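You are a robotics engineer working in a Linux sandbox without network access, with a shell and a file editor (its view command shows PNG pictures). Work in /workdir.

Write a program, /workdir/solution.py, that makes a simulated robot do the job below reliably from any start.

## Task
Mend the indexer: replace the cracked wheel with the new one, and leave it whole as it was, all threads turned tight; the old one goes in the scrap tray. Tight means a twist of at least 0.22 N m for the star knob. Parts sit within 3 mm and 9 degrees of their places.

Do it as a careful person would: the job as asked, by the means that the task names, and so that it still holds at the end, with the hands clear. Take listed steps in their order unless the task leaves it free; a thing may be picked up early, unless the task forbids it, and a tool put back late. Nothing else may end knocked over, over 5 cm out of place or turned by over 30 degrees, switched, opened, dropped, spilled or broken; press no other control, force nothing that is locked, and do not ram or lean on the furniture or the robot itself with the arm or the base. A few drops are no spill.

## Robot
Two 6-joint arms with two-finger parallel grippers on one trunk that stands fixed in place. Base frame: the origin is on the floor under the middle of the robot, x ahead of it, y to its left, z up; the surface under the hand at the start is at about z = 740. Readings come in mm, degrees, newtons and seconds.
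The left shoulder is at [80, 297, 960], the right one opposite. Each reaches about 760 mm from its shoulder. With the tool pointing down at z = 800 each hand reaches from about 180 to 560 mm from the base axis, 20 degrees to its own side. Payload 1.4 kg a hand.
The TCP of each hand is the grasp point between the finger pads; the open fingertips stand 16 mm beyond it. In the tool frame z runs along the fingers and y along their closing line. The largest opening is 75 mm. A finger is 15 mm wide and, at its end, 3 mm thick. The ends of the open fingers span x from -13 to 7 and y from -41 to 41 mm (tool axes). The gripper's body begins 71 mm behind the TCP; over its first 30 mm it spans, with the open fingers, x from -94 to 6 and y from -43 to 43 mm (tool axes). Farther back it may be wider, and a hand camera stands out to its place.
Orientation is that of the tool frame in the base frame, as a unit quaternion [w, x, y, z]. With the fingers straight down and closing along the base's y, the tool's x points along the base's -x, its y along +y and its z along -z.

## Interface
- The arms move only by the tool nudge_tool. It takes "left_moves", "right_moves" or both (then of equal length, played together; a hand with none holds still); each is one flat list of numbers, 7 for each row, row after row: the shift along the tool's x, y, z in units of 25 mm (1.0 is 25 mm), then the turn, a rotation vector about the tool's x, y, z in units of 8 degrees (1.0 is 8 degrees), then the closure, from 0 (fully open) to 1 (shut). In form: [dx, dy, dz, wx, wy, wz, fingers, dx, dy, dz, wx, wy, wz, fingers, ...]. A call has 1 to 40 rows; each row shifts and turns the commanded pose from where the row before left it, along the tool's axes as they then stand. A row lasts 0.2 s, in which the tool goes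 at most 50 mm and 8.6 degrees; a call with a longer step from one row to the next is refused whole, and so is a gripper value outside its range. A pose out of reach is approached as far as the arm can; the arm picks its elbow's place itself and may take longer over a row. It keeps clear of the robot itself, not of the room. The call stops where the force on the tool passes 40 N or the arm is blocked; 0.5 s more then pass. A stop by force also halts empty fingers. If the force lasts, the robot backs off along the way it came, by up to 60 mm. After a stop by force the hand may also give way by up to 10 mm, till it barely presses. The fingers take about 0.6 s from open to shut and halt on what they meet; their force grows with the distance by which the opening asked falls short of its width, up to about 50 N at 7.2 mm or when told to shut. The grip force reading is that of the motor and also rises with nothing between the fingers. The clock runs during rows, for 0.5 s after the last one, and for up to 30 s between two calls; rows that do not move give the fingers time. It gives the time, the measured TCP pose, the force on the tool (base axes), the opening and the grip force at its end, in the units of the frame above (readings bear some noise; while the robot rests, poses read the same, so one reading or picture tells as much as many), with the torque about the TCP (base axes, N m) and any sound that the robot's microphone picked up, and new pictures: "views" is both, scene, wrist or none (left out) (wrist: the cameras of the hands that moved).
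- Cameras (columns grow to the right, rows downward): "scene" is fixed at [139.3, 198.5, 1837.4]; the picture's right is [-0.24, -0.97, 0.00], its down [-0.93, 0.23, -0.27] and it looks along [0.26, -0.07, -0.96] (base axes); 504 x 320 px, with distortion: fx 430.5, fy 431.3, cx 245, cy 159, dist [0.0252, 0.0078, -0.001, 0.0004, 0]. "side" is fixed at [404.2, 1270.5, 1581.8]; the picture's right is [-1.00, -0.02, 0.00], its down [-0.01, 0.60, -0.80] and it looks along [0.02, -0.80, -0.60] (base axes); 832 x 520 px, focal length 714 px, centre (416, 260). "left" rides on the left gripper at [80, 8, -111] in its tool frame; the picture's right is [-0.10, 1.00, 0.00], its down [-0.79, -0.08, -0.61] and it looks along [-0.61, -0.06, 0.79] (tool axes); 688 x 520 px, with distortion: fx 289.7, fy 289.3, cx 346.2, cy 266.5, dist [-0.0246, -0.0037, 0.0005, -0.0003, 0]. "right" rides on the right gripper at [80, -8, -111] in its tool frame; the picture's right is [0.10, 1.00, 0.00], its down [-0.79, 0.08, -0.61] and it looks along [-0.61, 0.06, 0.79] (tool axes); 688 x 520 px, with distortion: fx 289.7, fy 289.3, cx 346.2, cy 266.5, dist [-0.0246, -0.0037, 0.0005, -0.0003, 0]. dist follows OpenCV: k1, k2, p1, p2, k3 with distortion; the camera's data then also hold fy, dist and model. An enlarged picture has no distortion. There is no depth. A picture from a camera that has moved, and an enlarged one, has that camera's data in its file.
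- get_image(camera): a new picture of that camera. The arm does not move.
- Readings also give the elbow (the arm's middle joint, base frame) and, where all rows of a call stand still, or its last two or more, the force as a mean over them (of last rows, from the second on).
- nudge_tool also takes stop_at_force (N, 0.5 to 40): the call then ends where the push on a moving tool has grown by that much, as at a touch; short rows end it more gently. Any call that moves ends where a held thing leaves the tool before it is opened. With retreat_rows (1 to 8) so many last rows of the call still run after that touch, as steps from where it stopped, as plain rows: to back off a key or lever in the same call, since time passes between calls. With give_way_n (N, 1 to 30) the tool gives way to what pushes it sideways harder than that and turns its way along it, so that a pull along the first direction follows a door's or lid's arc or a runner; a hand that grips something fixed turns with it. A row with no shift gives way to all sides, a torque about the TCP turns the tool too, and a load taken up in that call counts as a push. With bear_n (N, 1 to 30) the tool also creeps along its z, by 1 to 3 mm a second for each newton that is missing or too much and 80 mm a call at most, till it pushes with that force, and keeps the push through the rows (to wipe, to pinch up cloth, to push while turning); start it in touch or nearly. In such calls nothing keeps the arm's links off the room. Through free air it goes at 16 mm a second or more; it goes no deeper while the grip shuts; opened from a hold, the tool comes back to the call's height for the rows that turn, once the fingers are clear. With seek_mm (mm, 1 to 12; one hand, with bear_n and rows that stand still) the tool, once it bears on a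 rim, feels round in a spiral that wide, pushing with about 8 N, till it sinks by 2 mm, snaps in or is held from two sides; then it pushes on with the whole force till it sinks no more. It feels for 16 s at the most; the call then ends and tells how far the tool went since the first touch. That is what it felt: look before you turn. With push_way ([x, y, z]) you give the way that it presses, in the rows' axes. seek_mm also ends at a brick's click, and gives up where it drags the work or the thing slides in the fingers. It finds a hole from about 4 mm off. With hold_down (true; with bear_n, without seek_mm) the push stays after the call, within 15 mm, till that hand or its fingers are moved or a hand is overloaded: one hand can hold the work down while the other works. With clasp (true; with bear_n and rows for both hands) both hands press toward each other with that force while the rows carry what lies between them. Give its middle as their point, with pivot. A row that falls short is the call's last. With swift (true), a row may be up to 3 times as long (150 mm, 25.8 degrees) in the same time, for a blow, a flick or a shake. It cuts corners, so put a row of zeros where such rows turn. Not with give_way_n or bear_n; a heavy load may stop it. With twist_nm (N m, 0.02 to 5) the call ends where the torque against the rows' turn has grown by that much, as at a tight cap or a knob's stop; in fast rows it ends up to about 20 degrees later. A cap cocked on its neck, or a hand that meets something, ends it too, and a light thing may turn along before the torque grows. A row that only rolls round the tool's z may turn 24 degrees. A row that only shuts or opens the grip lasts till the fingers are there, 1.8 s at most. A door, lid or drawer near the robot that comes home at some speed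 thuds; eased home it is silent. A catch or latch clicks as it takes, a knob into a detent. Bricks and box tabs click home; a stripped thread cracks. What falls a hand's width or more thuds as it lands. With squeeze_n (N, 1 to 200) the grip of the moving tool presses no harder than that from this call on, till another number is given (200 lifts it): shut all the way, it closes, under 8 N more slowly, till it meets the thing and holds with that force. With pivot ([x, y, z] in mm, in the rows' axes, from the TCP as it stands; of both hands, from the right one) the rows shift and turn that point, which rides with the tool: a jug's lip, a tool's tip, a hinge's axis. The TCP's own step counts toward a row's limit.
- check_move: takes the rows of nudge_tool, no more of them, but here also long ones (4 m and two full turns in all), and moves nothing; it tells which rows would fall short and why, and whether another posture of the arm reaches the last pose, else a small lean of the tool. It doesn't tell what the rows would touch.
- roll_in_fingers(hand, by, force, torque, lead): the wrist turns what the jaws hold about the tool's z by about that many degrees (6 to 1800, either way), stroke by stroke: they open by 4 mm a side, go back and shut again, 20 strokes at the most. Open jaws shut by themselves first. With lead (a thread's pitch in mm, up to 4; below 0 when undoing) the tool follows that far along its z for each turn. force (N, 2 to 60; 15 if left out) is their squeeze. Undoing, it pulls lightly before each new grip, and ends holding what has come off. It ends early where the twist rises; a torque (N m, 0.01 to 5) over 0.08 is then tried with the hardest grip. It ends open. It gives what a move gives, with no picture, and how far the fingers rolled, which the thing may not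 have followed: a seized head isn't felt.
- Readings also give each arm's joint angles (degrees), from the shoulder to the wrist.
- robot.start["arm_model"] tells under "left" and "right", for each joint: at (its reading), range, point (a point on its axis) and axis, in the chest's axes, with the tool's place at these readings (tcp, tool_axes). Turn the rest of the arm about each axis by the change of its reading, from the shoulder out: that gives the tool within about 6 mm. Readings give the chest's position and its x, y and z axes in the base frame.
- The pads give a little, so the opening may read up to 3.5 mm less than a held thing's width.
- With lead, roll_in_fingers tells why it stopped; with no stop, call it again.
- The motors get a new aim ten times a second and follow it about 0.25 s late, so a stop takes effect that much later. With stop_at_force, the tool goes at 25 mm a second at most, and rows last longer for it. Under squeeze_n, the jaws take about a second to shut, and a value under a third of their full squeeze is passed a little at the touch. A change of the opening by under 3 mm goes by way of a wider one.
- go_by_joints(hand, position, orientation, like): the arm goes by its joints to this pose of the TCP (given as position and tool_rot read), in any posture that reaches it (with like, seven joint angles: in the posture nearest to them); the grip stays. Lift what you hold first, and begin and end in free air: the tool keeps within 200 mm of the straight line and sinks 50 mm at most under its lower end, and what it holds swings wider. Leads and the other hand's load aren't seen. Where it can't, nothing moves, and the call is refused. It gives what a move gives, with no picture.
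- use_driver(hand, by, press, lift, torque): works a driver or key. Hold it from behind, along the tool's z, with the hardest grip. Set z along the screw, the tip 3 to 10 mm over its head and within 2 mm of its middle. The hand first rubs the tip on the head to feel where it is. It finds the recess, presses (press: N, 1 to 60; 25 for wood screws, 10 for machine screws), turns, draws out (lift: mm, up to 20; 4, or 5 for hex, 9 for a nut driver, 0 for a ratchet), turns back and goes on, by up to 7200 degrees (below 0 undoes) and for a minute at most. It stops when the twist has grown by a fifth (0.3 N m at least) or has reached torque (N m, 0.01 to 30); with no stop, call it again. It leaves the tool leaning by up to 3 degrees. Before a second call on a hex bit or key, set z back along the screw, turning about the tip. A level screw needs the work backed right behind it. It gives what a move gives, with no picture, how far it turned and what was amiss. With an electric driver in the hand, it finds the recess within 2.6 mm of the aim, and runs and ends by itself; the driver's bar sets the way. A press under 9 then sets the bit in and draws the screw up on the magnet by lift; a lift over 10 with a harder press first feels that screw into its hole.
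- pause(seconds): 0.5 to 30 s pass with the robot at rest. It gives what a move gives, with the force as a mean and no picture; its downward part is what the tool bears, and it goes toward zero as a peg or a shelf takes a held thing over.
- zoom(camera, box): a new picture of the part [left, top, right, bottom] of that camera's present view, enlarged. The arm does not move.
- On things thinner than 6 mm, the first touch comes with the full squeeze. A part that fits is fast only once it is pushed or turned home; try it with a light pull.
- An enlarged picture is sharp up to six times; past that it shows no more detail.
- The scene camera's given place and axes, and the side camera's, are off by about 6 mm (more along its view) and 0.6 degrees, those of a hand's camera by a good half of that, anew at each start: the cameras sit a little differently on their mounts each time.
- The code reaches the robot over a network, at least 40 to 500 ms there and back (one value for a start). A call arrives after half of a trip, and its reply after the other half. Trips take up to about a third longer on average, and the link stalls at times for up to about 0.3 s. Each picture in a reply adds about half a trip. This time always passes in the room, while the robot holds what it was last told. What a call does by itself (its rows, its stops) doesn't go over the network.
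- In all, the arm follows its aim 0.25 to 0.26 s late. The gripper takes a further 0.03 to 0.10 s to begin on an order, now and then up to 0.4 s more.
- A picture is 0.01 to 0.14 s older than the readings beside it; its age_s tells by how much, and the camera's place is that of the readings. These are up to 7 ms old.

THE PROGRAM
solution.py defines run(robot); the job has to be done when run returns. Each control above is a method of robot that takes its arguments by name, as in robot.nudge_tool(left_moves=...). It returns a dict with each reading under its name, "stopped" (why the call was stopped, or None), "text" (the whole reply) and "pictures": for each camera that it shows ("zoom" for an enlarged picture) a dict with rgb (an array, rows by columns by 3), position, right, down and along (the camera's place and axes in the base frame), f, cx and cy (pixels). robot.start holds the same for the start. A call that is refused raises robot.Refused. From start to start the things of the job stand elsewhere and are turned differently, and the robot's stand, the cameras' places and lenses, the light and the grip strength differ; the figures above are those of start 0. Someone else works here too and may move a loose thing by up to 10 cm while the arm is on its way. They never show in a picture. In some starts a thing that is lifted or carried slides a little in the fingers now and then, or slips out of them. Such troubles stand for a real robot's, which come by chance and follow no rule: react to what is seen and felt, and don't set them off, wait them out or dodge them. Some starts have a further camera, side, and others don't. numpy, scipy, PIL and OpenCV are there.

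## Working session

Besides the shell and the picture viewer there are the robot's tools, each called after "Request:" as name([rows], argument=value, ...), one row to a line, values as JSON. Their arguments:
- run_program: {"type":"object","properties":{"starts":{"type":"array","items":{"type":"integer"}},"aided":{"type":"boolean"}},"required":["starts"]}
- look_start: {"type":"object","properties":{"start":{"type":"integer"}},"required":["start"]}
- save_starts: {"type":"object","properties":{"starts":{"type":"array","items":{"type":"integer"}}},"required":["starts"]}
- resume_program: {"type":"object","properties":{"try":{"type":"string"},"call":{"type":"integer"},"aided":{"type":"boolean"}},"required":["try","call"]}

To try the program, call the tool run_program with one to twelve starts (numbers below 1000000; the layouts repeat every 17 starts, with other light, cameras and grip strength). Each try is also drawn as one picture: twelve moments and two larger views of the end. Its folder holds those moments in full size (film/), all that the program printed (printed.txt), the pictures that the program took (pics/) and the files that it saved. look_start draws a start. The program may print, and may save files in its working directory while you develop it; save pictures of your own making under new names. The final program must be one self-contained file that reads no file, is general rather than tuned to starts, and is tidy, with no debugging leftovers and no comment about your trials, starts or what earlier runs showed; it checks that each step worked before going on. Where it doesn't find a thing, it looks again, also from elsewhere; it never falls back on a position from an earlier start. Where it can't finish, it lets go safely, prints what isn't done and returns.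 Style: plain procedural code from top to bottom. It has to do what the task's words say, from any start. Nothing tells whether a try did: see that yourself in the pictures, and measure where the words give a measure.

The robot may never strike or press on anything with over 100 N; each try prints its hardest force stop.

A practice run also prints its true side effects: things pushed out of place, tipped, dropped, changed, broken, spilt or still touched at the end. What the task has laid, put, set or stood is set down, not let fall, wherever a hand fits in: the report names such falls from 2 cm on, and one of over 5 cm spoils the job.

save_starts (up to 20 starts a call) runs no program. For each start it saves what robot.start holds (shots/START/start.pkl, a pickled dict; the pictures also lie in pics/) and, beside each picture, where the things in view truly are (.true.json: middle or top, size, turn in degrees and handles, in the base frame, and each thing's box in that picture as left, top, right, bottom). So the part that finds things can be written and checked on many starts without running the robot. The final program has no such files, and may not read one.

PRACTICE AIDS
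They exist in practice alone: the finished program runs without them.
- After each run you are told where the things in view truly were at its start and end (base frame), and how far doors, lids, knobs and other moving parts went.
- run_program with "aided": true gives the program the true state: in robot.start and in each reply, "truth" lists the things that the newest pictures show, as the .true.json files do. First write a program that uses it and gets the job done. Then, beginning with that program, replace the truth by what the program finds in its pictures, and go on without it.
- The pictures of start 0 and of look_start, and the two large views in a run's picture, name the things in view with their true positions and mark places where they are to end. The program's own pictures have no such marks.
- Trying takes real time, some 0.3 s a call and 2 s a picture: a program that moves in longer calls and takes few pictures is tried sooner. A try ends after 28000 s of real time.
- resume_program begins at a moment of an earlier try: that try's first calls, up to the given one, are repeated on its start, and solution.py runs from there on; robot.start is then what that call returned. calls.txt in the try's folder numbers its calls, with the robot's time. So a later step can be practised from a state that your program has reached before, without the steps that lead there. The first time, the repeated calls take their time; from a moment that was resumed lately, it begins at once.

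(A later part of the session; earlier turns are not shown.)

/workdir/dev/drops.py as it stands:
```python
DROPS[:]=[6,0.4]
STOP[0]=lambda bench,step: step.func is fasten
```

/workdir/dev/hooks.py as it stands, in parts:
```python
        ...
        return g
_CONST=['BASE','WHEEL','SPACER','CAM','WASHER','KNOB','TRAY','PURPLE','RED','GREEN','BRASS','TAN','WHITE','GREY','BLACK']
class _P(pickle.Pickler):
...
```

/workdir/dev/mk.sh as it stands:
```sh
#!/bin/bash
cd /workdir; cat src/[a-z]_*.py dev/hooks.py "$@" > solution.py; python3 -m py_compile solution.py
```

```bash
cd /workdir && cat src/f_bench.py
```

```text
# ---------------------------------------------------------------- what is on the bench

STUD_TOP = 133.0
CLEAR = TABLE + 174.0  # at this height of the TCP, fingers and load pass over the stud
STEADY = np.array([0.3, 0.3, 0.5, 0.2, 0.2, 2.5])
SEATED = np.array([1.0, 1.0, 3.0, 1.0, 1.0, 4.0])
LOOSE = np.array([8.0, 8.0, 4.0, 0.3, 0.3, 6.0])
ASKEW = np.array([8.0, 8.0, 15.0, 10.0, 10.0, 8.0])
GRIPPED = np.array([2.0, 2.0, 2.0, 2.5, 2.5, 3.0])


def make_thing(name, shape, colour=None, seat=0.0, width=0.0, grip=0.0, flats=15.0):
    """seat: its height on the shaft; it is gripped across width, the TCP at height grip, every flats degrees."""
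    return Record(name=name, shape=shape, colour=colour, seat=seat, width=width, grip=grip, flats=flats,
                  pose=None, held=False, lost=False, spread=np.zeros(6), match=0.0, seen=0)


def make_bench(robot):
    cracked = make_thing("cracked wheel", WHEEL, TAN, 50, 34, 24.5)
    new = make_thing("new wheel", WHEEL, WHITE, 50, 34, 24.5)
    kept = [make_thing("spacer", SPACER, GREY, 69, 29, 17.5), make_thing("pocket wheel", WHEEL, PURPLE, 81, 34, 24.5),
            make_thing("timing cam", CAM, GREEN, 100, 48, 17, 90), make_thing("washer", WASHER, BRASS, 110, 32, 18),
            make_thing("star knob", KNOB, BLACK, 118, 41, 19)]
    return Record(left=make_hand(robot, "left"), right=make_hand(robot, "right"), working=None,
                  base=make_thing("indexer", BASE), tray=make_thing("scrap tray", TRAY, RED),
                  cracked=cracked, new=new, kept=kept, knob=kept[-1], stack=[cracked, *kept],
                  scrapped=False, tight=False,
                  bare=np.zeros(CELLS.shape[:2], bool), pale=np.zeros(CELLS.shape[:2], bool), off_board=None)


def off_shaft(bench, pose):
    return norm(pose[:2, 3] - bench.base.pose[:2, 3])


def indexer(bench, without=None):
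    """The base and the parts that are on it, each turned as last seen within its play on the shaft."""
    seated = [part for part in bench.stack if part is not without]
    for part in seated:
        if part is bench.knob:
            part.spread = SEATED
        else:
            play = 0 if part.pose is None else wrap(yaw_of(part.pose) - yaw_of(bench.base.pose), 90)
            part.pose = bench.base.pose @ upright(0, 0, part.seat, np.clip(play, -6, 6) * (part.shape.period > 0))
            part.spread = STEADY * [1, 1, 1, 1, 1, part.shape.period > 0]
    return [bench.base, *seated]


def lying_about(bench):
    things = [bench.tray, bench.cracked, bench.new, *bench.kept]
    return [thing for thing in things if thing.pose is not None and not thing.held and thing not in bench.stack]


def on_plate(bench, pose, margin=0.0):
    return (abs(carry(inv(bench.base.pose), pose[:3, 3])[:2]) < BASE.solids[0].outline.max(0) + margin).all()


def chart(bench, hand, picture):
    """Note from a picture where the table is bare, and where a big pale board, the leaflet, stands."""
    pixels, shown = top_view(hand, picture, CELLS, TABLE, indexer(bench))
    tints = (sample(picture["tints"], pixels) - table_tint(hand, picture))[shown]
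    bench.bare[shown] = (norm(tints[:, :2], axis=1) < 0.085) & (tints[:, 2] < 0.35)
    bench.pale[shown] = ~bench.bare[shown] & (norm(tints[:, :2], axis=1) < 0.4) & (tints[:, 2] > -0.1)
    board = cv2.morphologyEx(bench.pale.astype(np.uint8), cv2.MORPH_CLOSE, np.ones((5, 5)))
    board = cv2.morphologyEx(board, cv2.MORPH_OPEN, np.ones((15, 15)))
    board[CELLS[..., 0] < bench.base.pose[0, 3] + 100] = 0
    bench.off_board = CELL * (cv2.distanceTransform(1 - board, cv2.DIST_L2, 3).clip(0, 99)
                              - cv2.distanceTransform(board, cv2.DIST_L2, 3))


def look(bench, hand, thing, spread):
    """Fit a thing, with the indexer if it is near, to new pictures, and return the thing's pose in the room."""
    whole, pose, shape = photograph(hand), placed(hand, thing), thing.shape
    others = indexer(bench, thing) if off_shaft(bench, pose) < 50 else []
    things = [thing, *others, *([hand.load] if hand.load and not thing.held else [])]
    reach = max(shape.radius + 14, 32)
    pictures = [enlarge(hand, carry(pose, grid([-reach, reach], [-reach, reach], [0, shape.height]))), whole]
    thing.spread = spread * [1, 1, 1, 1, 1, shape.period > 0]
    if others:
        shifts = grid(spaced(9, 1.5), spaced(9, 1.5), [0], [0], [0], [0])
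        realign(hand, pictures[1], things, bench.base.pose, shifts, 1.5)
    first = thing.pose
    fit(hand, pictures, things)
    if thing.match < 0.75:
        before = thing.pose, thing.match, thing.seen
        thing.pose = first
        if thing.held:
            scan(hand, pictures[0], things, grid(spaced(8, 2), [0], spaced(10, 2), [0], spaced(25, 5), [0]), 2.5)
        else:
            yaws = spaced(shape.period / 2, 6)
            slack = np.minimum(1.2 * spread, 10)
            scan(hand, pictures[0], things, grid(*[spaced(s, 2) for s in slack[:2]], [0], [0], [0], yaws), 2.5)
        fit(hand, pictures, things, (4, 3, 2, 1.2, 0.8))
        if thing.match < before[1]:
            thing.pose, thing.match, thing.seen = before
    if others and bench.base.match < 0.45:
        raise Trouble("the indexer is not seen where it should be")
    return placed(hand, thing)


def recognised(thing):
    return thing.match > 0.55 and thing.seen > 30


def look_for(bench, hand, thing, spread):
    look(bench, hand, thing, spread)
    if not recognised(thing):
        thing.lost = True
        raise Trouble(f"the {thing.name} is not where it was")


def lookout(hand, bearing, radius=310.0):
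    return pointing_down((*hand.points[0, :2] + radius * heading(bearing), TABLE + 225), bearing)


def view_of(hand, thing, turn):
    place = thing.pose[:2, 3]
    return pointing_down((*place, CLEAR + 25), bearing_of(hand, place) + turn)


def over(hand, tool):
    return within_reach(hand, raised(tool, max(CLEAR - tool[2, 3], 0)))


def rise(hand):
    """Go straight up until fingers and load clear everything."""
    for _ in range(3):
        tool = tool_pose(hand)
        if tool[2, 3] > CLEAR - 7:
            return
        low = tool[2, 3] < CLEAR - 50
        way = [within_reach(hand, raised(tool, 30))] if low else []
        move(hand, *way, over(hand, tool), step=10 if hand.load else 20)
    if tool_pose(hand)[2, 3] < CLEAR - 12:
        raise Trouble(f"the {hand.name} hand does not come up")


def go_over(hand, tool):
    rise(hand)
    travel(hand, over(hand, tool))


def stand_by(hand):
    go_over(hand, lookout(hand, 20 * np.sign(hand.points[0, 1]), 270))


def lock_on(bench, hand, picture):
    """Calibrate a hand on the indexer from a rough start: on its plate first, then on all of it."""
    things = indexer(bench)
    hidden = [Record(**{**vars(part), "shape": Record(edges=np.zeros((0, 6)), solids=part.shape.solids)})
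              for part in things[1:]]
    before, doubt = hand.calibration.copy(), hand.doubt
    plate = raised(bench.base.pose, 13)
    realign(hand, picture, things, plate, grid(spaced(40, 4), spaced(40, 4), [0], [0], [0], spaced(6, 3)), 4)
    fit(hand, [picture], [bench.base, *hidden], (12, 9, 6, 4, 2, 1.2))
    hand.doubt = doubt
    realign(hand, picture, things, plate, grid([0], [0], [0], spaced(5, 0.5), spaced(5, 0.5), [0]), 1)
    fit(hand, [picture], things, (3, 2, 1.5, 1.2))
    if bench.base.match > 0.65 and bench.base.seen > 50:
        return True
    hand.calibration, hand.doubt = before, doubt
    return False


def sight_indexer(bench, hand):
    """Look for the pocket wheel, and round it for the orange sensor, which tells how the indexer is turned."""
    picture, wheel = photograph(hand), bench.kept[1]
    orange = likeness(hand, picture, ORANGE)
    pose = sightings(hand, picture, wheel, TABLE + wheel.seat, tool_pose(hand)[:2, 3], 100)[0][1]
    turned = [raised(pose, -wheel.seat) @ upright(0, 0, 0, 90 * k) for k in range(4)]
    patches = [carry(base, grid(spaced(18, 2), 66 + spaced(14, 2), [110]))[None, :, :2] for base in turned]
    shares = [sample(orange, top_view(hand, picture, patch, TABLE + 110)[0]).mean() for patch in patches]
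    bench.base.pose = turned[np.argmax(shares)]
    for part in bench.stack:
        part.pose = raised(bench.base.pose, part.seat)
    return max(shares) > 0.06 and lock_on(bench, hand, picture)


def find_indexer(bench):
    """Find the indexer, calibrate the left hand on it, and place it by the arm's readings near its start."""
    hand, wheel = bench.left, bench.kept[1]
    views = [lookout(hand, bearing, radius) for radius in (340, 400, 260) for bearing in (-30, -5, -55, 20, -80, 45)]
    for view in views:
        go_over(hand, view)
        hand.calibrated = hand.calibrated or calibrate_camera(hand)
        score, pose = sightings(hand, photograph(hand), wheel, TABLE + wheel.seat, view[:2, 3], 330)[0]
        if hand.calibrated and score > 0.25:
            go_over(hand, pointing_down((*pose[:2, 3], TABLE + 205), bearing_of(hand, pose[:2, 3]) - 70))
            if sight_indexer(bench, hand):
                break
    else:
        raise Trouble("the indexer was not found")
    place = bench.base.pose[:3, 3]
    for turn in (0, 70):
        go_over(hand, pointing_down(place + [0, 0, 190], bearing_of(hand, place) + turn))
        if not lock_on(bench, hand, photograph(hand)):
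            raise Trouble("the indexer was not recognised from near by")
    seen_from = tool_pose(hand)
    hand.calibration[0] = 0
    hand.calibration[6:8] = (hand.home - forward(hand, hand.zero + hand.calibration[:6])[0])[:2, 3]
    for thing in indexer(bench):
        thing.pose = tool_pose(hand) @ inv(seen_from) @ thing.pose


def survey(bench):
    """Chart the table, and note roughly where the new wheel and the scrap tray are."""
    hand, best = bench.left, {}
    for bearing in (-60, -32, -4, 24, 52):
        go_over(hand, lookout(hand, bearing))
        picture = photograph(hand)
        chart(bench, hand, picture)
        for thing in (bench.new, bench.tray):
            score, pose = sightings(hand, picture, thing, TABLE + 2, tool_pose(hand)[:2, 3], 330)[0]
            if score > best.get(thing.name, 0.45 if thing is bench.new else 0.15):
                best[thing.name], thing.pose = score, pose
    if bench.tray.pose is not None:
        go_over(hand, view_of(hand, bench.tray, 75))
        chart(bench, hand, photograph(hand))
        sight(bench, hand, bench.tray)


def wake(bench, hand):
    """Calibrate the second hand when it is first needed."""
    bearing = bearing_of(hand, bench.base.pose[:2, 3])
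    for turn in (0, -18, 18, -36, 36):
        if not hand.calibrated:
            go_over(hand, lookout(hand, bearing + turn, 370))
            set_gap(hand, FULL_GAP)
            hand.calibrated = calibrate_camera(hand) and lock_on(bench, hand, photograph(hand))
    if not hand.calibrated:
        raise Trouble(f"the {hand.name} hand could not be calibrated")


def sight(bench, hand, thing):
    """Look for a thing in what the hand's camera shows, on the table and on each level of the indexer."""
    picture, last = photograph(hand), thing.pose
    found = sightings(hand, picture, thing, TABLE + 2, tool_pose(hand)[:2, 3], 300)
    if thing is bench.tray:
        score, pose = found[0]
        stayed = last is not None and norm(pose[:2, 3] - last[:2, 3]) < 20
        thing.pose = pose if score > 0.55 or stayed and score > 0.3 else last
        return thing.pose is not last
    twins = [other.pose for other in lying_about(bench) if other.shape is thing.shape and not other.lost]
    found = [(score, pose) for score, pose in found
             if not on_plate(bench, pose) and all(norm(pose[:2, 3] - twin[:2, 3]) > 20 for twin in twins)]
    if off_shaft(bench, tool_pose(hand)) < 300:
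        tops = {part.seat + solid.top for part in indexer(bench, thing)[-2:] for solid in part.shape.solids}
        for level in tops | {13.0, 44.0, thing.seat}:
            found += sightings(hand, picture, thing, TABLE + level, bench.base.pose[:2, 3], 110)
    for score, pose in sorted(found, key=lambda sighting: -sighting[0])[:4]:
        for spread in (LOOSE, ASKEW) if score > 0.35 else ():
            before = hand.calibration.copy(), hand.doubt
            thing.pose = pose
            look(bench, hand, thing, spread)
            if recognised(thing) and abs(thing.pose[2, 3] - pose[2, 3]) < 25:
                return True
            hand.calibration, hand.doubt = before
    thing.pose = last
    return False


def find(bench, hand, thing):
    """Find a thing that is not where it was: from where the hand is, from over its last place, then all round."""
    thing.lost = True
    views = [lookout(hand, bearing * np.sign(hand.points[0, 1]), radius)
             for radius, bearings in ((320, range(-75, 76, 25)), (210, range(75, -76, -30)), (400, range(-60, 76, 25)))
             for bearing in bearings]
    if thing.pose is not None:
        views[:0] = [view_of(hand, thing, turn) for turn in (75, -75, 0)]
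    for view in [None, *views]:
        if view is not None:
            go_over(hand, view)
        if sight(bench, hand, thing):
            thing.lost = False
            return True
    return False
```

```bash
cd /workdir && cat src/g_handle.py
```

```text
# ---------------------------------------------------------------- planning grips

LEANS = (0, 8, 16, 24, -12, 32, -24)
SQUEEZE = 35.0
ROBOT_FRONT = 175.0  # a hand that is low down stays ahead of this
OPENING = 18.0  # the open fingers are this much wider than the part


@cache
def hand_points(gap):
    """Points on the outside of the fingers, the gripper's body and the camera, in the tool's frame."""
    points = [grid(np.linspace(-95, 10, 11), spaced(66, 11), [-58]), grid(np.linspace(20, 105, 9), spaced(27, 9), [-88])]
    for z in np.linspace(13, -50, 9):
        back, thick = np.interp(-z, [-13, 14, 62], [-4, -33, -85]), np.interp(-z, [-13, 14, 62], [3.5, 8.5, 29])
        points.append(grid(np.linspace(back, 7, 7), np.outer([-1, 1], [gap / 2, gap / 2 + thick]).ravel(), [z]))
    return np.vstack(points)


def distances(pose, solid, points):
    """How far points are beside a solid's plan, and how far above its top."""
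    own = carry(inv(pose), points)
    return sample(solid.beside, (own[None, :, :2] - solid.corner) * 4)[0], own[:, 2] - solid.top


def clearance(bench, part, tool):
    """Least distance from the opened hand to what stands round the part that it grips."""
    points = carry(tool, hand_points(part.width + OPENING))
    cells = ((points[None, :, :2] - CELLS[0, 0]) / CELL)
    least = max((sample(bench.off_board, cells)[0] + 0.5 * (points[:, 2] - TABLE)).min(), 4)
    least = min(least, max(20 + (points[:, 0].min() - ROBOT_FRONT) / 6, 4))
    in_tray = bench.tray.pose is not None and norm(bench.tray.pose[:2, 3] - tool[:2, 3]) < 85
    things = [thing for thing in lying_about(bench) if thing is not part and not (thing is bench.tray and in_tray)]
    obstacles = [(bench.base.pose, solid) for solid in BASE.solids[:5]]
    if off_shaft(bench, tool) > 12:
        things, obstacles = things + indexer(bench, part), []
    for pose, solid in obstacles + [(thing.pose, solid) for thing in things for solid in thing.shape.solids]:
        beside, above = distances(pose, solid, points)
        least = min(least, np.maximum(beside, 3 * above + 3).min())
    return least


def overhung(bench, part):
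    """Whether something of the indexer is in the way of lifting a part that lies beside the shaft."""
    rim = carry(part.pose, part.shape.edges[:, :3])
    gaps = [distances(thing.pose, solid, rim)[0].min() for thing in indexer(bench, part) for solid in thing.shape.solids
            if thing.pose[2, 3] + solid.bottom > rim[:, 2].max() - 3]
    return off_shaft(bench, part.pose) > 12 and min(gaps, default=1) < 0.5


def strain(bench, hand, part, tool):
    """How awkward it is to hold a part with this tool pose; infinite if it cannot be done."""
    lift = CLEAR - tool[2, 3] if off_shaft(bench, tool) < 12 else 40
    room = room_at(hand, tool)
    if room > 2.5:
        room = min(room, room_at(hand, raised(tool, lift)) + 1)
    gap = clearance(bench, part, tool) if room > 2.5 else 0
    return np.inf if gap < 3 else max(10 - room, 0) ** 2 / 4 + 0.6 * max(20 - gap, 0)


def best_placing(bench, hand, part, in_tool, goals):
    """Of several (cost, pose) for a held part, the best, with the strain added to its cost."""
    best = np.inf, None
    for cost, goal in sorted(goals, key=lambda option: option[0]):
        if cost < best[0]:
            cost += strain(bench, hand, part, goal @ inv(in_tool))
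            best = (cost, goal) if cost < best[0] else best
    return best


def any_turn(hand, place, in_tool):
    """Upright poses at a place; those cost least for which the wrist stays near its middle."""
    goals = [upright(*place, yaw) for yaw in range(0, 360, 15)]
    rolls = [abs(wrap(facing(goal @ inv(in_tool)) - bearing_of(hand, place))) for goal in goals]
    return [(roll / 40, goal) for roll, goal in zip(rolls, goals) if roll < 112]


def seatings(bench, hand, part, in_tool):
    """The poses in which a part can sit on the shaft; its former one costs least."""
    seat = raised(bench.base.pose, part.seat)
    if part.shape.period != 90:
        return any_turn(hand, seat[:3, 3], in_tool)
    return [(5 * (k > 0 and part is not bench.new), seat @ upright(0, 0, 0, 90 * k)) for k in range(4)]


def grip_pose(part, yaw, lean):
    pose = part.pose if tilt_of(part.pose) > 4 else levelled(part.pose)
    return pose @ pointing_down((0, 0, part.grip + max(lean / 16, -lean / 6)), yaw, lean)


def plan_grip(bench, hand, part, goals=None):
    """The least cost of gripping a part and taking it on to one of goals(in_tool), and that grip's (yaw, lean)."""
    best = np.inf, None
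    for lean in () if overhung(bench, part) else LEANS:
        hopeless = set()
        for yaw in np.arange(0, 360, part.flats):
            tool = grip_pose(part, yaw, lean)
            cost = max(0.8 * lean, -2 * lean) + abs(wrap(facing(tool) - facing(tool_pose(hand)))) / 50
            cost += strain(bench, hand, part, tool) if cost < best[0] and yaw % 90 not in hopeless else np.inf
            if cost < best[0] and goals:
                in_tool = inv(tool) @ part.pose
                cost += best_placing(bench, hand, part, in_tool, goals(in_tool))[0]
                hopeless |= {yaw % 90} if cost == np.inf else set()
            if cost < best[0]:
                best = cost, (yaw, lean)
    return best


def can_grip(bench, hand, part):
    return plan_grip(bench, hand, part)[1] is not None


def room_for(bench, part):
    """A map of how much bare table a part would have all round it."""
    bare = bench.bare.copy()
    for thing in [bench.base, *lying_about(bench)]:
        own = carry(inv(thing.pose), np.insert(CELLS, 2, TABLE, axis=-1))[..., :2]
        outline = thing.shape.solids[0].outline
        bare &= (abs(own) > abs(outline).max(0) + 4).any(-1) | (norm(own, axis=-1) > thing.shape.radius + 4)
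    return cv2.distanceTransform(bare.astype(np.uint8), cv2.DIST_L2, 5) * CELL - part.shape.radius


def free_spot(bench, hand, part, cost):
    """A pose on the bare table for the held part, where the map of costs is low."""
    room = room_for(bench, part)
    cost = np.where(room > 16, cost + 3 * np.maximum(45 - room, 0), np.inf)
    cost += 6 * np.maximum(ROBOT_FRONT + 95 - CELLS[..., 0], 0)
    cost += 2 * np.maximum(abs(reach_to(hand, CELLS) - 340) - 90, 0)
    best = np.inf, None
    for _ in range(25):
        index = np.unravel_index(np.argmin(cost), cost.shape)
        if cost[index] >= best[0]:
            break
        awkward, goal = best_placing(bench, hand, part, part.pose, any_turn(hand, (*CELLS[index], TABLE), part.pose))
        best = min(best, (cost[index] + 10 * awkward, goal), key=lambda option: option[0])
        cost[norm(CELLS - CELLS[index], axis=-1) < 22] = np.inf
    if best[1] is None:
        raise Trouble(f"there is no room on the table for the {part.name}")
    return best[1]


# ---------------------------------------------------------------- picking and placing

def grasp(hand, part, squeeze=SQUEEZE):
    set_gap(hand, 0, squeeze_n=squeeze)
    if not -6 < hand.gap - part.width < 5:
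        set_gap(hand, part.width + OPENING)
        raise Trouble(f"the fingers missed the {part.name}")
    hand.load, part.pose, part.held = part, inv(tool_pose(hand)) @ part.pose, True


def let_go(hand):
    send(hand, [hand.joints])
    set_gap(hand, disown(hand).width + OPENING)


def pick(bench, hand, part, goals=None):
    """Go to a part, grip it and lift it clear."""
    for _ in range(4):
        grip = plan_grip(bench, hand, part, goals)[1] or plan_grip(bench, hand, part)[1]
        if grip is None:
            raise Trouble(f"the {hand.name} hand cannot get at the {part.name}")
        planned = grip_pose(part, *grip)
        go_over(hand, planned)
        set_gap(hand, part.width + OPENING)
        move(hand, raised(planned, min(40, max(CLEAR - planned[2, 3], 25))), step=20)
        look_for(bench, hand, part, SEATED if off_shaft(bench, part.pose) < 6 else LOOSE)
        miss = difference(grip_pose(part, *grip), planned)
        if norm(miss[:3]) < 15 and norm(miss[3:]) < 10:
            break
    else:
        raise Trouble(f"the {part.name} does not stay in one place")
    move(hand, raised(grip_pose(part, *grip), 20), step=12)
    move(hand, raised(grip_pose(part, *grip), 5), step=6)
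    look_for(bench, hand, part, SEATED)
    settle(hand, grip_pose(part, *grip), 1.2, 1.0, 4)
    grasp(hand, part)
    lift(bench, hand)


def pull_off(bench, hand):
    """Take a load that is on the shaft up over the stud, with too light a pull to lift the indexer."""
    tool, part = tool_pose(hand), hand.load
    way = TABLE + STUD_TOP + 6 - placed(hand, part)[2, 3]
    if off_shaft(bench, tool) < 12 and way > 4:
        if move(hand, raised(tool, way), step=5, free=False, stop_at_force=13)["stopped"]:
            let_go(hand)
            raise Trouble(f"the {part.name} does not come off the shaft")
    if part in bench.stack:
        bench.stack.remove(part)


def lift(bench, hand):
    pull_off(bench, hand)
    rise(hand)
    check_load(bench, hand)


def check_load(bench, hand):
    pose = look(bench, hand, hand.load, GRIPPED)
    if not recognised(hand.load):
        raise Trouble(f"the {hand.load.name} is not seen well in the hand")
    return pose


def set_down(bench, hand, goal):
    """Lower the load until it bears on what is under it, let go, and see where it stands."""
    part = hand.load
    move(hand, raised(goal, 20) @ inv(part.pose), step=20)
    look(bench, hand, part, GRIPPED)
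    move(hand, raised(goal, 2) @ inv(part.pose), step=6, free=False)
    for depth in range(2, 22, 4):
        height = tool_pose(hand)[2, 3]
        move(hand, raised(goal, -depth) @ inv(part.pose), step=5, free=False)
        if height - tool_pose(hand)[2, 3] < 1.8:
            break
    if placed(hand, part)[2, 3] > goal[2, 3] + 8:
        raise Trouble(f"the {part.name} does not come down to its place")
    let_go(hand)
    part.pose = upright(*part.pose[:2, 3], goal[2, 3], yaw_of(part.pose))
    move(hand, within_reach(hand, raised(tool_pose(hand), 35)), step=12)
    look_for(bench, hand, part, LOOSE)


def park(bench, hand, cost=None):
    """Set the load down on bare table: near the indexer, but leaving free what both hands reach."""
    part = hand.load
    if cost is None:
        cost = np.maximum(norm(CELLS - bench.base.pose[:2, 3], axis=-1), 170)
        cost += np.clip(600 - reach_to(bench.right, CELLS), 0, 40) * 4
    goal = free_spot(bench, hand, part, cost)
    for _ in range(4):
        go_over(hand, goal @ inv(part.pose))
        chart(bench, hand, photograph(hand))
        if bench.bare[norm(CELLS - goal[:2, 3], axis=-1) < part.shape.radius + 10].mean() > 0.97:
            return set_down(bench, hand, goal)
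        goal = free_spot(bench, hand, part, cost)
    raise Trouble(f"no bare place was found for the {part.name}")


def line_up(bench, hand, goal):
    """Bring the load to goal in free air, by eye."""
    for slack in (0.9, 1.2, 1.5, 2.0, 3.0):
        miss = difference(goal, check_load(bench, hand))
        if norm(miss[:2]) < slack and abs(miss[2]) < 3 and norm(miss[3:]) < 0.3 + slack:
            return
        settle(hand, goal @ inv(hand.load.pose), 0.8, 2.0, 2)
    raise Trouble(f"the {hand.load.name} could not be lined up with the shaft")


def feel_round(hand, middle, radius, turn):
    """Spiral the load out and in again about a pose, rocking it a little."""
    changes = [np.sin(np.radians(way / 6)) * np.array([*heading(way) * radius, 0, *heading(1.7 * way) * turn / 3,
                                                       heading(0.6 * way)[1] * turn]) for way in range(0, 1081, 30)]
    move(hand, *[displaced(middle, change) @ inv(hand.load.pose) for change in changes], step=1.8, turn=2, free=False)


def slide_down(bench, hand, goal, slack):
    """Push the load down the shaft to goal, feeling for the way if it sticks."""
    part = hand.load
    for attempt in range(4):
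        if attempt:
            stuck = raised(goal, placed(hand, part)[2, 3] - goal[2, 3] - 3.3)
            feel_round(hand, stuck, 3 + attempt / 2, 1 + 2.5 * attempt * (part.shape.period == 90))
        move(hand, raised(goal, -3) @ inv(part.pose), step=5, free=False, stop_at_force=16)
        if check_load(bench, hand)[2, 3] - goal[2, 3] < slack:
            return
    raise Trouble(f"the {part.name} sticks on the shaft")


def thread_on(bench, hand, rest):
    """Take the load over the stud and down the shaft until its underside is at the height rest."""
    part = hand.load
    goal = best_placing(bench, hand, part, part.pose, seatings(bench, hand, part, part.pose))[1]
    if goal is None:
        raise Trouble(f"the {part.name} is held so that it cannot be put on")
    foot = raised(goal, -part.seat)
    go_over(hand, raised(foot, STUD_TOP + 16) @ inv(part.pose))
    line_up(bench, hand, raised(foot, STUD_TOP + 5))
    slide_down(bench, hand, raised(foot, max(rest, 127)), 2.5)
    if rest < 101:
        slide_down(bench, hand, raised(foot, 102), 2.5)
    if rest < 120:
        slide_down(bench, hand, raised(foot, rest), 1.3)


def is_seated(bench, part):
    miss = difference(raised(bench.base.pose, part.seat), part.pose)
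    turned = abs(wrap(yaw_of(part.pose) - yaw_of(bench.base.pose), 90)) if part.shape.period == 90 else 0
    return recognised(part) and norm(miss[:2]) < 2.5 and abs(miss[2]) < 2.5 and tilt_of(part.pose) < 4 and turned < 6
```

```bash
cd /workdir && cat src/h_job.py
```

```text
# ---------------------------------------------------------------- the knob

PITCH = 1.25
THREAD = 8.0  # the knob rests on the start of the thread this far over its seat
TWIST = 0.4  # N m as the motors read it; their friction is the margin over the 0.22 asked for
PROOF = 8.0  # turned this far past a seated knob, the wrist presses harder than TWIST
UNDO, DO_UP = 1, -1


def knob_height(bench, hand):
    return placed(hand, bench.knob)[2, 3] - TABLE - bench.knob.seat


def on_stud(bench, hand):
    """Whether the knob is down on the stud, where its thread may have taken."""
    knob = placed(hand, bench.knob)
    return off_shaft(bench, knob) < 5 and tilt_of(knob) < 8 and -3 < knob_height(bench, hand) < THREAD + 2.5


def on_knob(bench, height, yaw, lean):
    """Tool pose that holds the knob at a height over its seat."""
    place = bench.base.pose[:3, 3] + [0, 0, bench.knob.seat + height + bench.knob.grip + lean / 16]
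    return pointing_down(place, yaw, lean)


def wrist_range(bench, hand, lean):
    """The widest run of directions that the tool can face on the knob."""
    runs, run = [(0, 0)], []
    for yaw in bearing_of(hand, bench.base.pose[:2, 3]) + spaced(112, 8):
        run = [*run, yaw] if room_at(hand, on_knob(bench, THREAD + 8, yaw, lean)) > 2.5 else []
        runs += [(run[0], run[-1])] if run else []
    return max(runs, key=np.ptp)


def stroke_plan(bench, hand, way):
    """The lean of the tool, and the directions that it faces at the start and the end of a stroke."""
    lean = max(LEANS[:4], key=lambda lean: min(np.ptp(wrist_range(bench, hand, lean)), 240) - 6 * lean)
    return (lean, *wrist_range(bench, hand, lean)[::way])


def turns_to(bench, hand, yaw):
    """Steps of a turn about the shaft, from the way that the tool faces to yaw, through the wrist's middle."""
    bearing = bearing_of(hand, bench.base.pose[:2, 3])
    return np.linspace(0, wrap(yaw - bearing) - wrap(facing(tool_pose(hand)) - bearing), 13)[1:]


def grip_knob(bench, hand, yaw, lean):
    """Bring the open hand round to face yaw, grip the knob, and return its height over its seat."""
    knob = bench.knob
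    if off_shaft(bench, tool_pose(hand)) > 10 or tool_pose(hand)[2, 3] > CLEAR - 15:
        go_over(hand, on_knob(bench, 0, yaw, lean))
        set_gap(hand, knob.width + OPENING)
        look_for(bench, hand, knob, SEATED * [1, 1, 1, 1, 1, 4])
        move(hand, on_knob(bench, knob_height(bench, hand), yaw, lean), step=8)
    else:
        height, start = knob_height(bench, hand), facing(tool_pose(hand))
        move(hand, *[on_knob(bench, height, start + by, lean) for by in turns_to(bench, hand, yaw)], turn=20)
    knob.pose = upright(*bench.base.pose[:2, 3], knob.pose[2, 3], yaw_of(knob.pose))
    look_for(bench, hand, knob, SEATED * [1, 1, 1, 1, 1, 2])
    height = knob_height(bench, hand)
    settle(hand, on_knob(bench, height, yaw, lean), 2.0, 2.0, 2)
    grasp(hand, knob, 60)
    return height


def turn_knob(bench, hand, yaw, push, rate, **options):
    """Turn the gripped knob along its thread, aiming push lower, until the tool faces yaw."""
    knob = placed(hand, bench.knob)
    goals = [upright(*bench.base.pose[:2, 3], knob[2, 3] - push + PITCH * by / 360, yaw_of(knob) + by)
             for by in turns_to(bench, hand, yaw)]
    return move(hand, *[goal @ inv(bench.knob.pose) for goal in goals], turn=rate, free=False, **options)


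def unscrew(bench, hand):
    """Turn the knob, stroke by stroke, until a light pull takes it off."""
    lean, start, end = stroke_plan(bench, hand, UNDO)
    for _ in range(30):
        height = grip_knob(bench, hand, start, lean)
        turn_knob(bench, hand, end, -0.5, 18)
        if height > THREAD - 2.2:
            before = tool_pose(hand)
            move(hand, raised(before, 8), step=5, free=False)
            if tool_pose(hand)[2, 3] - before[2, 3] > 3:
                return lift(bench, hand)
        let_go(hand)
    raise Trouble("the knob does not come off")


def start_thread(bench, hand):
    """Set the knob on the stud and give it a first turn, so that the thread takes."""
    thread_on(bench, hand, bench.knob.seat + THREAD)
    turn_knob(bench, hand, wrist_range(bench, hand, 180 - tilt_of(bench.knob.pose))[0], 3, 7, twist_nm=TWIST)
    let_go(hand)


def turn_down(bench, hand, end, height):
    """Give the gripped knob one stroke, and tell whether it came to a stop where it withstands the twist."""
    for _ in range(3):
        reply = turn_knob(bench, hand, end, 3 if height > THREAD - 1.5 else 1, 4 if height < 1 else 14, twist_nm=TWIST)
        if not reply["stopped"] or turns_to(bench, hand, end)[-1] > -PROOF:
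            break
        turn_knob(bench, hand, facing(tool_pose(hand)) - PROOF, 1, 2)
        if take_reading(hand, hand.robot.pause(seconds=0.6))[hand.name + "_ft_torque"][2] > TWIST:
            return True
    return False


def tighten(bench, hand):
    """Turn the knob down, stroke by stroke, and tell whether it got tight on its seat."""
    lean, start, end = stroke_plan(bench, hand, DO_UP)
    for stroke in range(30):
        height = grip_knob(bench, hand, start, lean)
        tight = turn_down(bench, hand, end, height)
        let_go(hand)
        if tight or stroke > 5 and height > THREAD - 1.2:
            return height < 1.6
    return False


# ---------------------------------------------------------------- the job

SETBACKS = 7  # troubles in a row before giving up
MOST_STEPS = 70


def other_hand(bench, hand):
    return bench.left if hand is bench.right else bench.right


def take_over(bench, hand):
    """Clear the way for a hand."""
    if bench.working is not hand:
        stand_by(other_hand(bench, hand))
        bench.working = hand
    if bench.base.pose is not None:
        wake(bench, hand)
    return hand


def get_ready(bench):
    bench.base.pose = None
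    take_over(bench, bench.left)
    find_indexer(bench)
    survey(bench)


def search(bench, thing):
    """Find a thing again, and strike it from the stack if it no longer sits there."""
    first = bench.right if thing is bench.tray else bench.working
    if not any(find(bench, take_over(bench, hand), thing) for hand in (first, other_hand(bench, first))):
        raise Trouble(f"the {thing.name} was not found")
    if thing in bench.stack and not (on_stud(bench, first) if thing is bench.knob else is_seated(bench, thing)):
        bench.stack.remove(thing)


def set_aside(bench, part, hand):
    take_over(bench, hand)
    if part is bench.knob and on_stud(bench, hand):
        unscrew(bench, hand)
    else:
        pick(bench, hand, part)
    park(bench, hand)


def hand_over(bench, part, taker):
    """Have the other hand lay a part where the taker reaches it."""
    giver = take_over(bench, other_hand(bench, taker))
    pick(bench, giver, part)
    reach = reach_to(taker, CELLS)
    park(bench, giver, np.where(reach < 520, 3 * np.maximum(reach, 420), np.inf))


def places_in_tray(bench, hand, in_tool, offsets=(0, -10, -20)):
    """Poses for the cracked wheel in the scrap tray, at offsets from its middle away from the hand's stand."""
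    middle = bench.tray.pose[:2, 3]
    places = [(*middle + offset * heading(bearing_of(hand, middle)), TABLE + 4) for offset in offsets]
    return [(cost + 4 * k, goal) for k, place in enumerate(places) for cost, goal in any_turn(hand, place, in_tool)]


def lay_in_tray(bench, hand):
    """Carry the cracked wheel to the scrap tray, look whether that has stayed in its place, and set it down."""
    wheel, tray, stayed = hand.load, bench.tray, False
    for _ in range(6):
        goal = best_placing(bench, hand, wheel, wheel.pose, places_in_tray(bench, hand, wheel.pose))[1]
        if goal is None:
            raise Trouble(f"the {hand.name} hand does not reach into the scrap tray")
        go_over(hand, goal @ inv(wheel.pose))
        if stayed:
            set_down(bench, hand, goal)
            rise(hand)
            break
        before = tray.pose
        stayed = find(bench, hand, tray) and norm(tray.pose[:2, 3] - before[:2, 3]) < 20
    if hand.load or not find(bench, hand, tray) or abs(carry(inv(tray.pose), wheel.pose[:3, 3])).max() > 42:
        raise Trouble("the cracked wheel does not lie in the scrap tray")
    bench.scrapped = True


def scrap(bench):
    """Take the cracked wheel to the scrap tray in one go if a hand reaches both with ease, else by way of the table."""
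    wheel, hands = bench.cracked, (bench.left, bench.right)
    goals = {hand: partial(places_in_tray, bench, hand, offsets=[12]) for hand in hands}
    costs = {hand: plan_grip(bench, hand, wheel, goals[hand])[0] for hand in hands}
    hand = min(hands, key=costs.get)
    shared = (reach_to(bench.left, CELLS) < 470) & (reach_to(bench.right, CELLS) < 470) & (CELLS[..., 0] > 270)
    if costs[hand] == np.inf or costs[hand] > 22 and wheel in bench.stack and room_for(bench, wheel)[shared].max() > 20:
        return hand_over(bench, wheel, min(hands, key=lambda hand: reach_to(hand, bench.tray.pose[:2, 3])))
    pick(bench, take_over(bench, hand), wheel, goals[hand])
    lay_in_tray(bench, hand)


def put_on(bench, part):
    hand = bench.left
    if not can_grip(bench, hand, part):
        return hand_over(bench, part, hand)
    pick(bench, take_over(bench, hand), part, partial(seatings, bench, hand, part))
    if part is bench.knob:
        start_thread(bench, hand)
    else:
        thread_on(bench, hand, part.seat)
        let_go(hand)
        move(hand, raised(tool_pose(hand), 20), step=8)
        look_for(bench, hand, part, SEATED)
        if not is_seated(bench, part):
            raise Trouble(f"the {part.name} is not on its seat")
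    bench.stack.append(part)


def fasten(bench):
    hand = take_over(bench, bench.left)
    bench.tight = tighten(bench, hand)
    if not bench.tight:
        unscrew(bench, hand)
        raise Trouble("the knob does not run down to its seat")


def next_step(bench):
    """What is to be done next, going by where things are."""
    if bench.off_board is None:
        return partial(get_ready, bench)
    for thing in (bench.cracked, *bench.kept, bench.new, bench.tray):
        if thing.lost or thing.pose is None:
            return partial(search, bench, thing)
    strays = [part for part in lying_about(bench) if part is not bench.tray and on_plate(bench, part.pose, 10)]
    for part in strays:
        for hand in (bench.left, bench.right):
            if can_grip(bench, hand, part):
                return partial(set_aside, bench, part, hand)
    if bench.stack and bench.stack[-1] is not bench.cracked and (strays or bench.cracked in bench.stack):
        return partial(set_aside, bench, bench.stack[-1], bench.left)
    if not bench.scrapped:
        return partial(scrap, bench)
    if bench.knob not in bench.stack:
        return partial(put_on, bench, [bench.new, *bench.kept][len(bench.stack)])
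    return partial(fasten, bench)


def recover(bench):
    """After trouble: free the fingers, take the hand up, and put down what it holds."""
    hand = bench.working or bench.left
    if hand.load is bench.knob and on_stud(bench, hand):
        let_go(hand)
    if not hand.load and hand.gap < 20:
        set_gap(hand, 50)
    if hand.load:
        pull_off(bench, hand)
    rise(hand)
    if hand.load:
        park(bench, hand)


def worked(robot, step):
    try:
        step()
        return True
    except (Trouble, robot.Refused) as trouble:
        print("Trouble:", trouble)
        return False


def report(bench):
    undone = [] if bench.scrapped else ["the cracked wheel is not in the scrap tray"]
    undone += [f"the {part.name} is not on the shaft" for part in (bench.new, *bench.kept) if part not in bench.stack]
    print("The indexer is mended." if bench.tight else "Not done: " + ", ".join(undone or ["the knob is not tight"]))


def run(robot):
    bench, setbacks = make_bench(robot), 0
    for _ in range(MOST_STEPS):
        if bench.tight or setbacks == SETBACKS:
            break
        ready = not setbacks or worked(robot, partial(recover, bench))
        setbacks = 0 if ready and worked(robot, next_step(bench)) else setbacks + 1
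    if any(worked(robot, partial(recover, bench)) for _ in range(3)):
        worked(robot, partial(stand_by, bench.working or bench.left))
    report(bench)
```

```bash
cd /workdir && sed -i "s/^_CONST=\['BASE'/_CONST=['Record','BASE'/" dev/hooks.py && cat > dev/smoke.py <<'EOF'
STOP[0]=lambda bench,step: _K[0]>2
EOF
bash dev/mk.sh dev/smoke.py && grep -n "_CONST=" solution.py | cut -c1-100
```

```text
1663:_CONST=['Record','BASE','WHEEL','SPACER','CAM','WASHER','KNOB','TRAY','PURPLE','RED','GREEN','B
```

Request:
run_program(starts=[51], aided=true)

```text
start 51: the program ran to its end; ended at 227 s after 124 calls; force stops 0; side effects: none; picture: runs/023_start51/film.png
truly, at the start (base frame, mm): indexer base middle [424.0, 162.0, 806.0], turned -104.0 degrees; new wheel middle [401.0, 530.0, 753.0], turned -135.0 degrees; pocket wheel middle [424.0, 162.0, 830.0], turned -104.0 degrees; timing cam middle [424.0, 162.0, 845.0], turned -104.0 degrees; clamp washer middle [424.0, 162.0, 854.0], turned -104.0 degrees; star knob middle [424.0, 162.0, 867.0], turned -104.0 degrees; cracked wheel middle [424.0, 162.0, 799.0], turned -104.0 degrees; scrap tray top [449.0, -80.0, 744.0], turned -88.0 degrees; scrap tray middle [449.0, -80.0, 754.0], turned -88.0 degrees; spares tray middle [426.0, 502.0, 745.0], turned -100.0 degrees
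truly, at the end (base frame, mm): indexer base middle [424.0, 162.0, 806.0], turned -104.0 degrees; new wheel middle [401.0, 530.0, 753.0], turned -135.0 degrees; pocket wheel middle [424.0, 162.0, 830.0], turned -103.0 degrees; timing cam middle [424.0, 162.0, 845.0], turned -103.0 degrees; clamp washer middle [424.0, 162.0, 854.0], turned -103.0 degrees; star knob middle [467.0, 328.0, 750.0], turned -121.0 degrees; cracked wheel middle [424.0, 162.0, 799.0], turned -104.0 degrees; scrap tray top [449.0, -80.0, 744.0], turned -88.0 degrees; spares tray middle [426.0, 502.0, 745.0], turned -100.0 degrees; scrap tray middle [449.0, -80.0, 754.0], turned -88.0 degrees
stopped early
The indexer is mended.
```

```bash
cd /workdir && bash dev/mk.sh dev/drops.py && df -h /workdir | tail -1
```

```text
/dev/vda        252G  4.8G   77G   6% /
```

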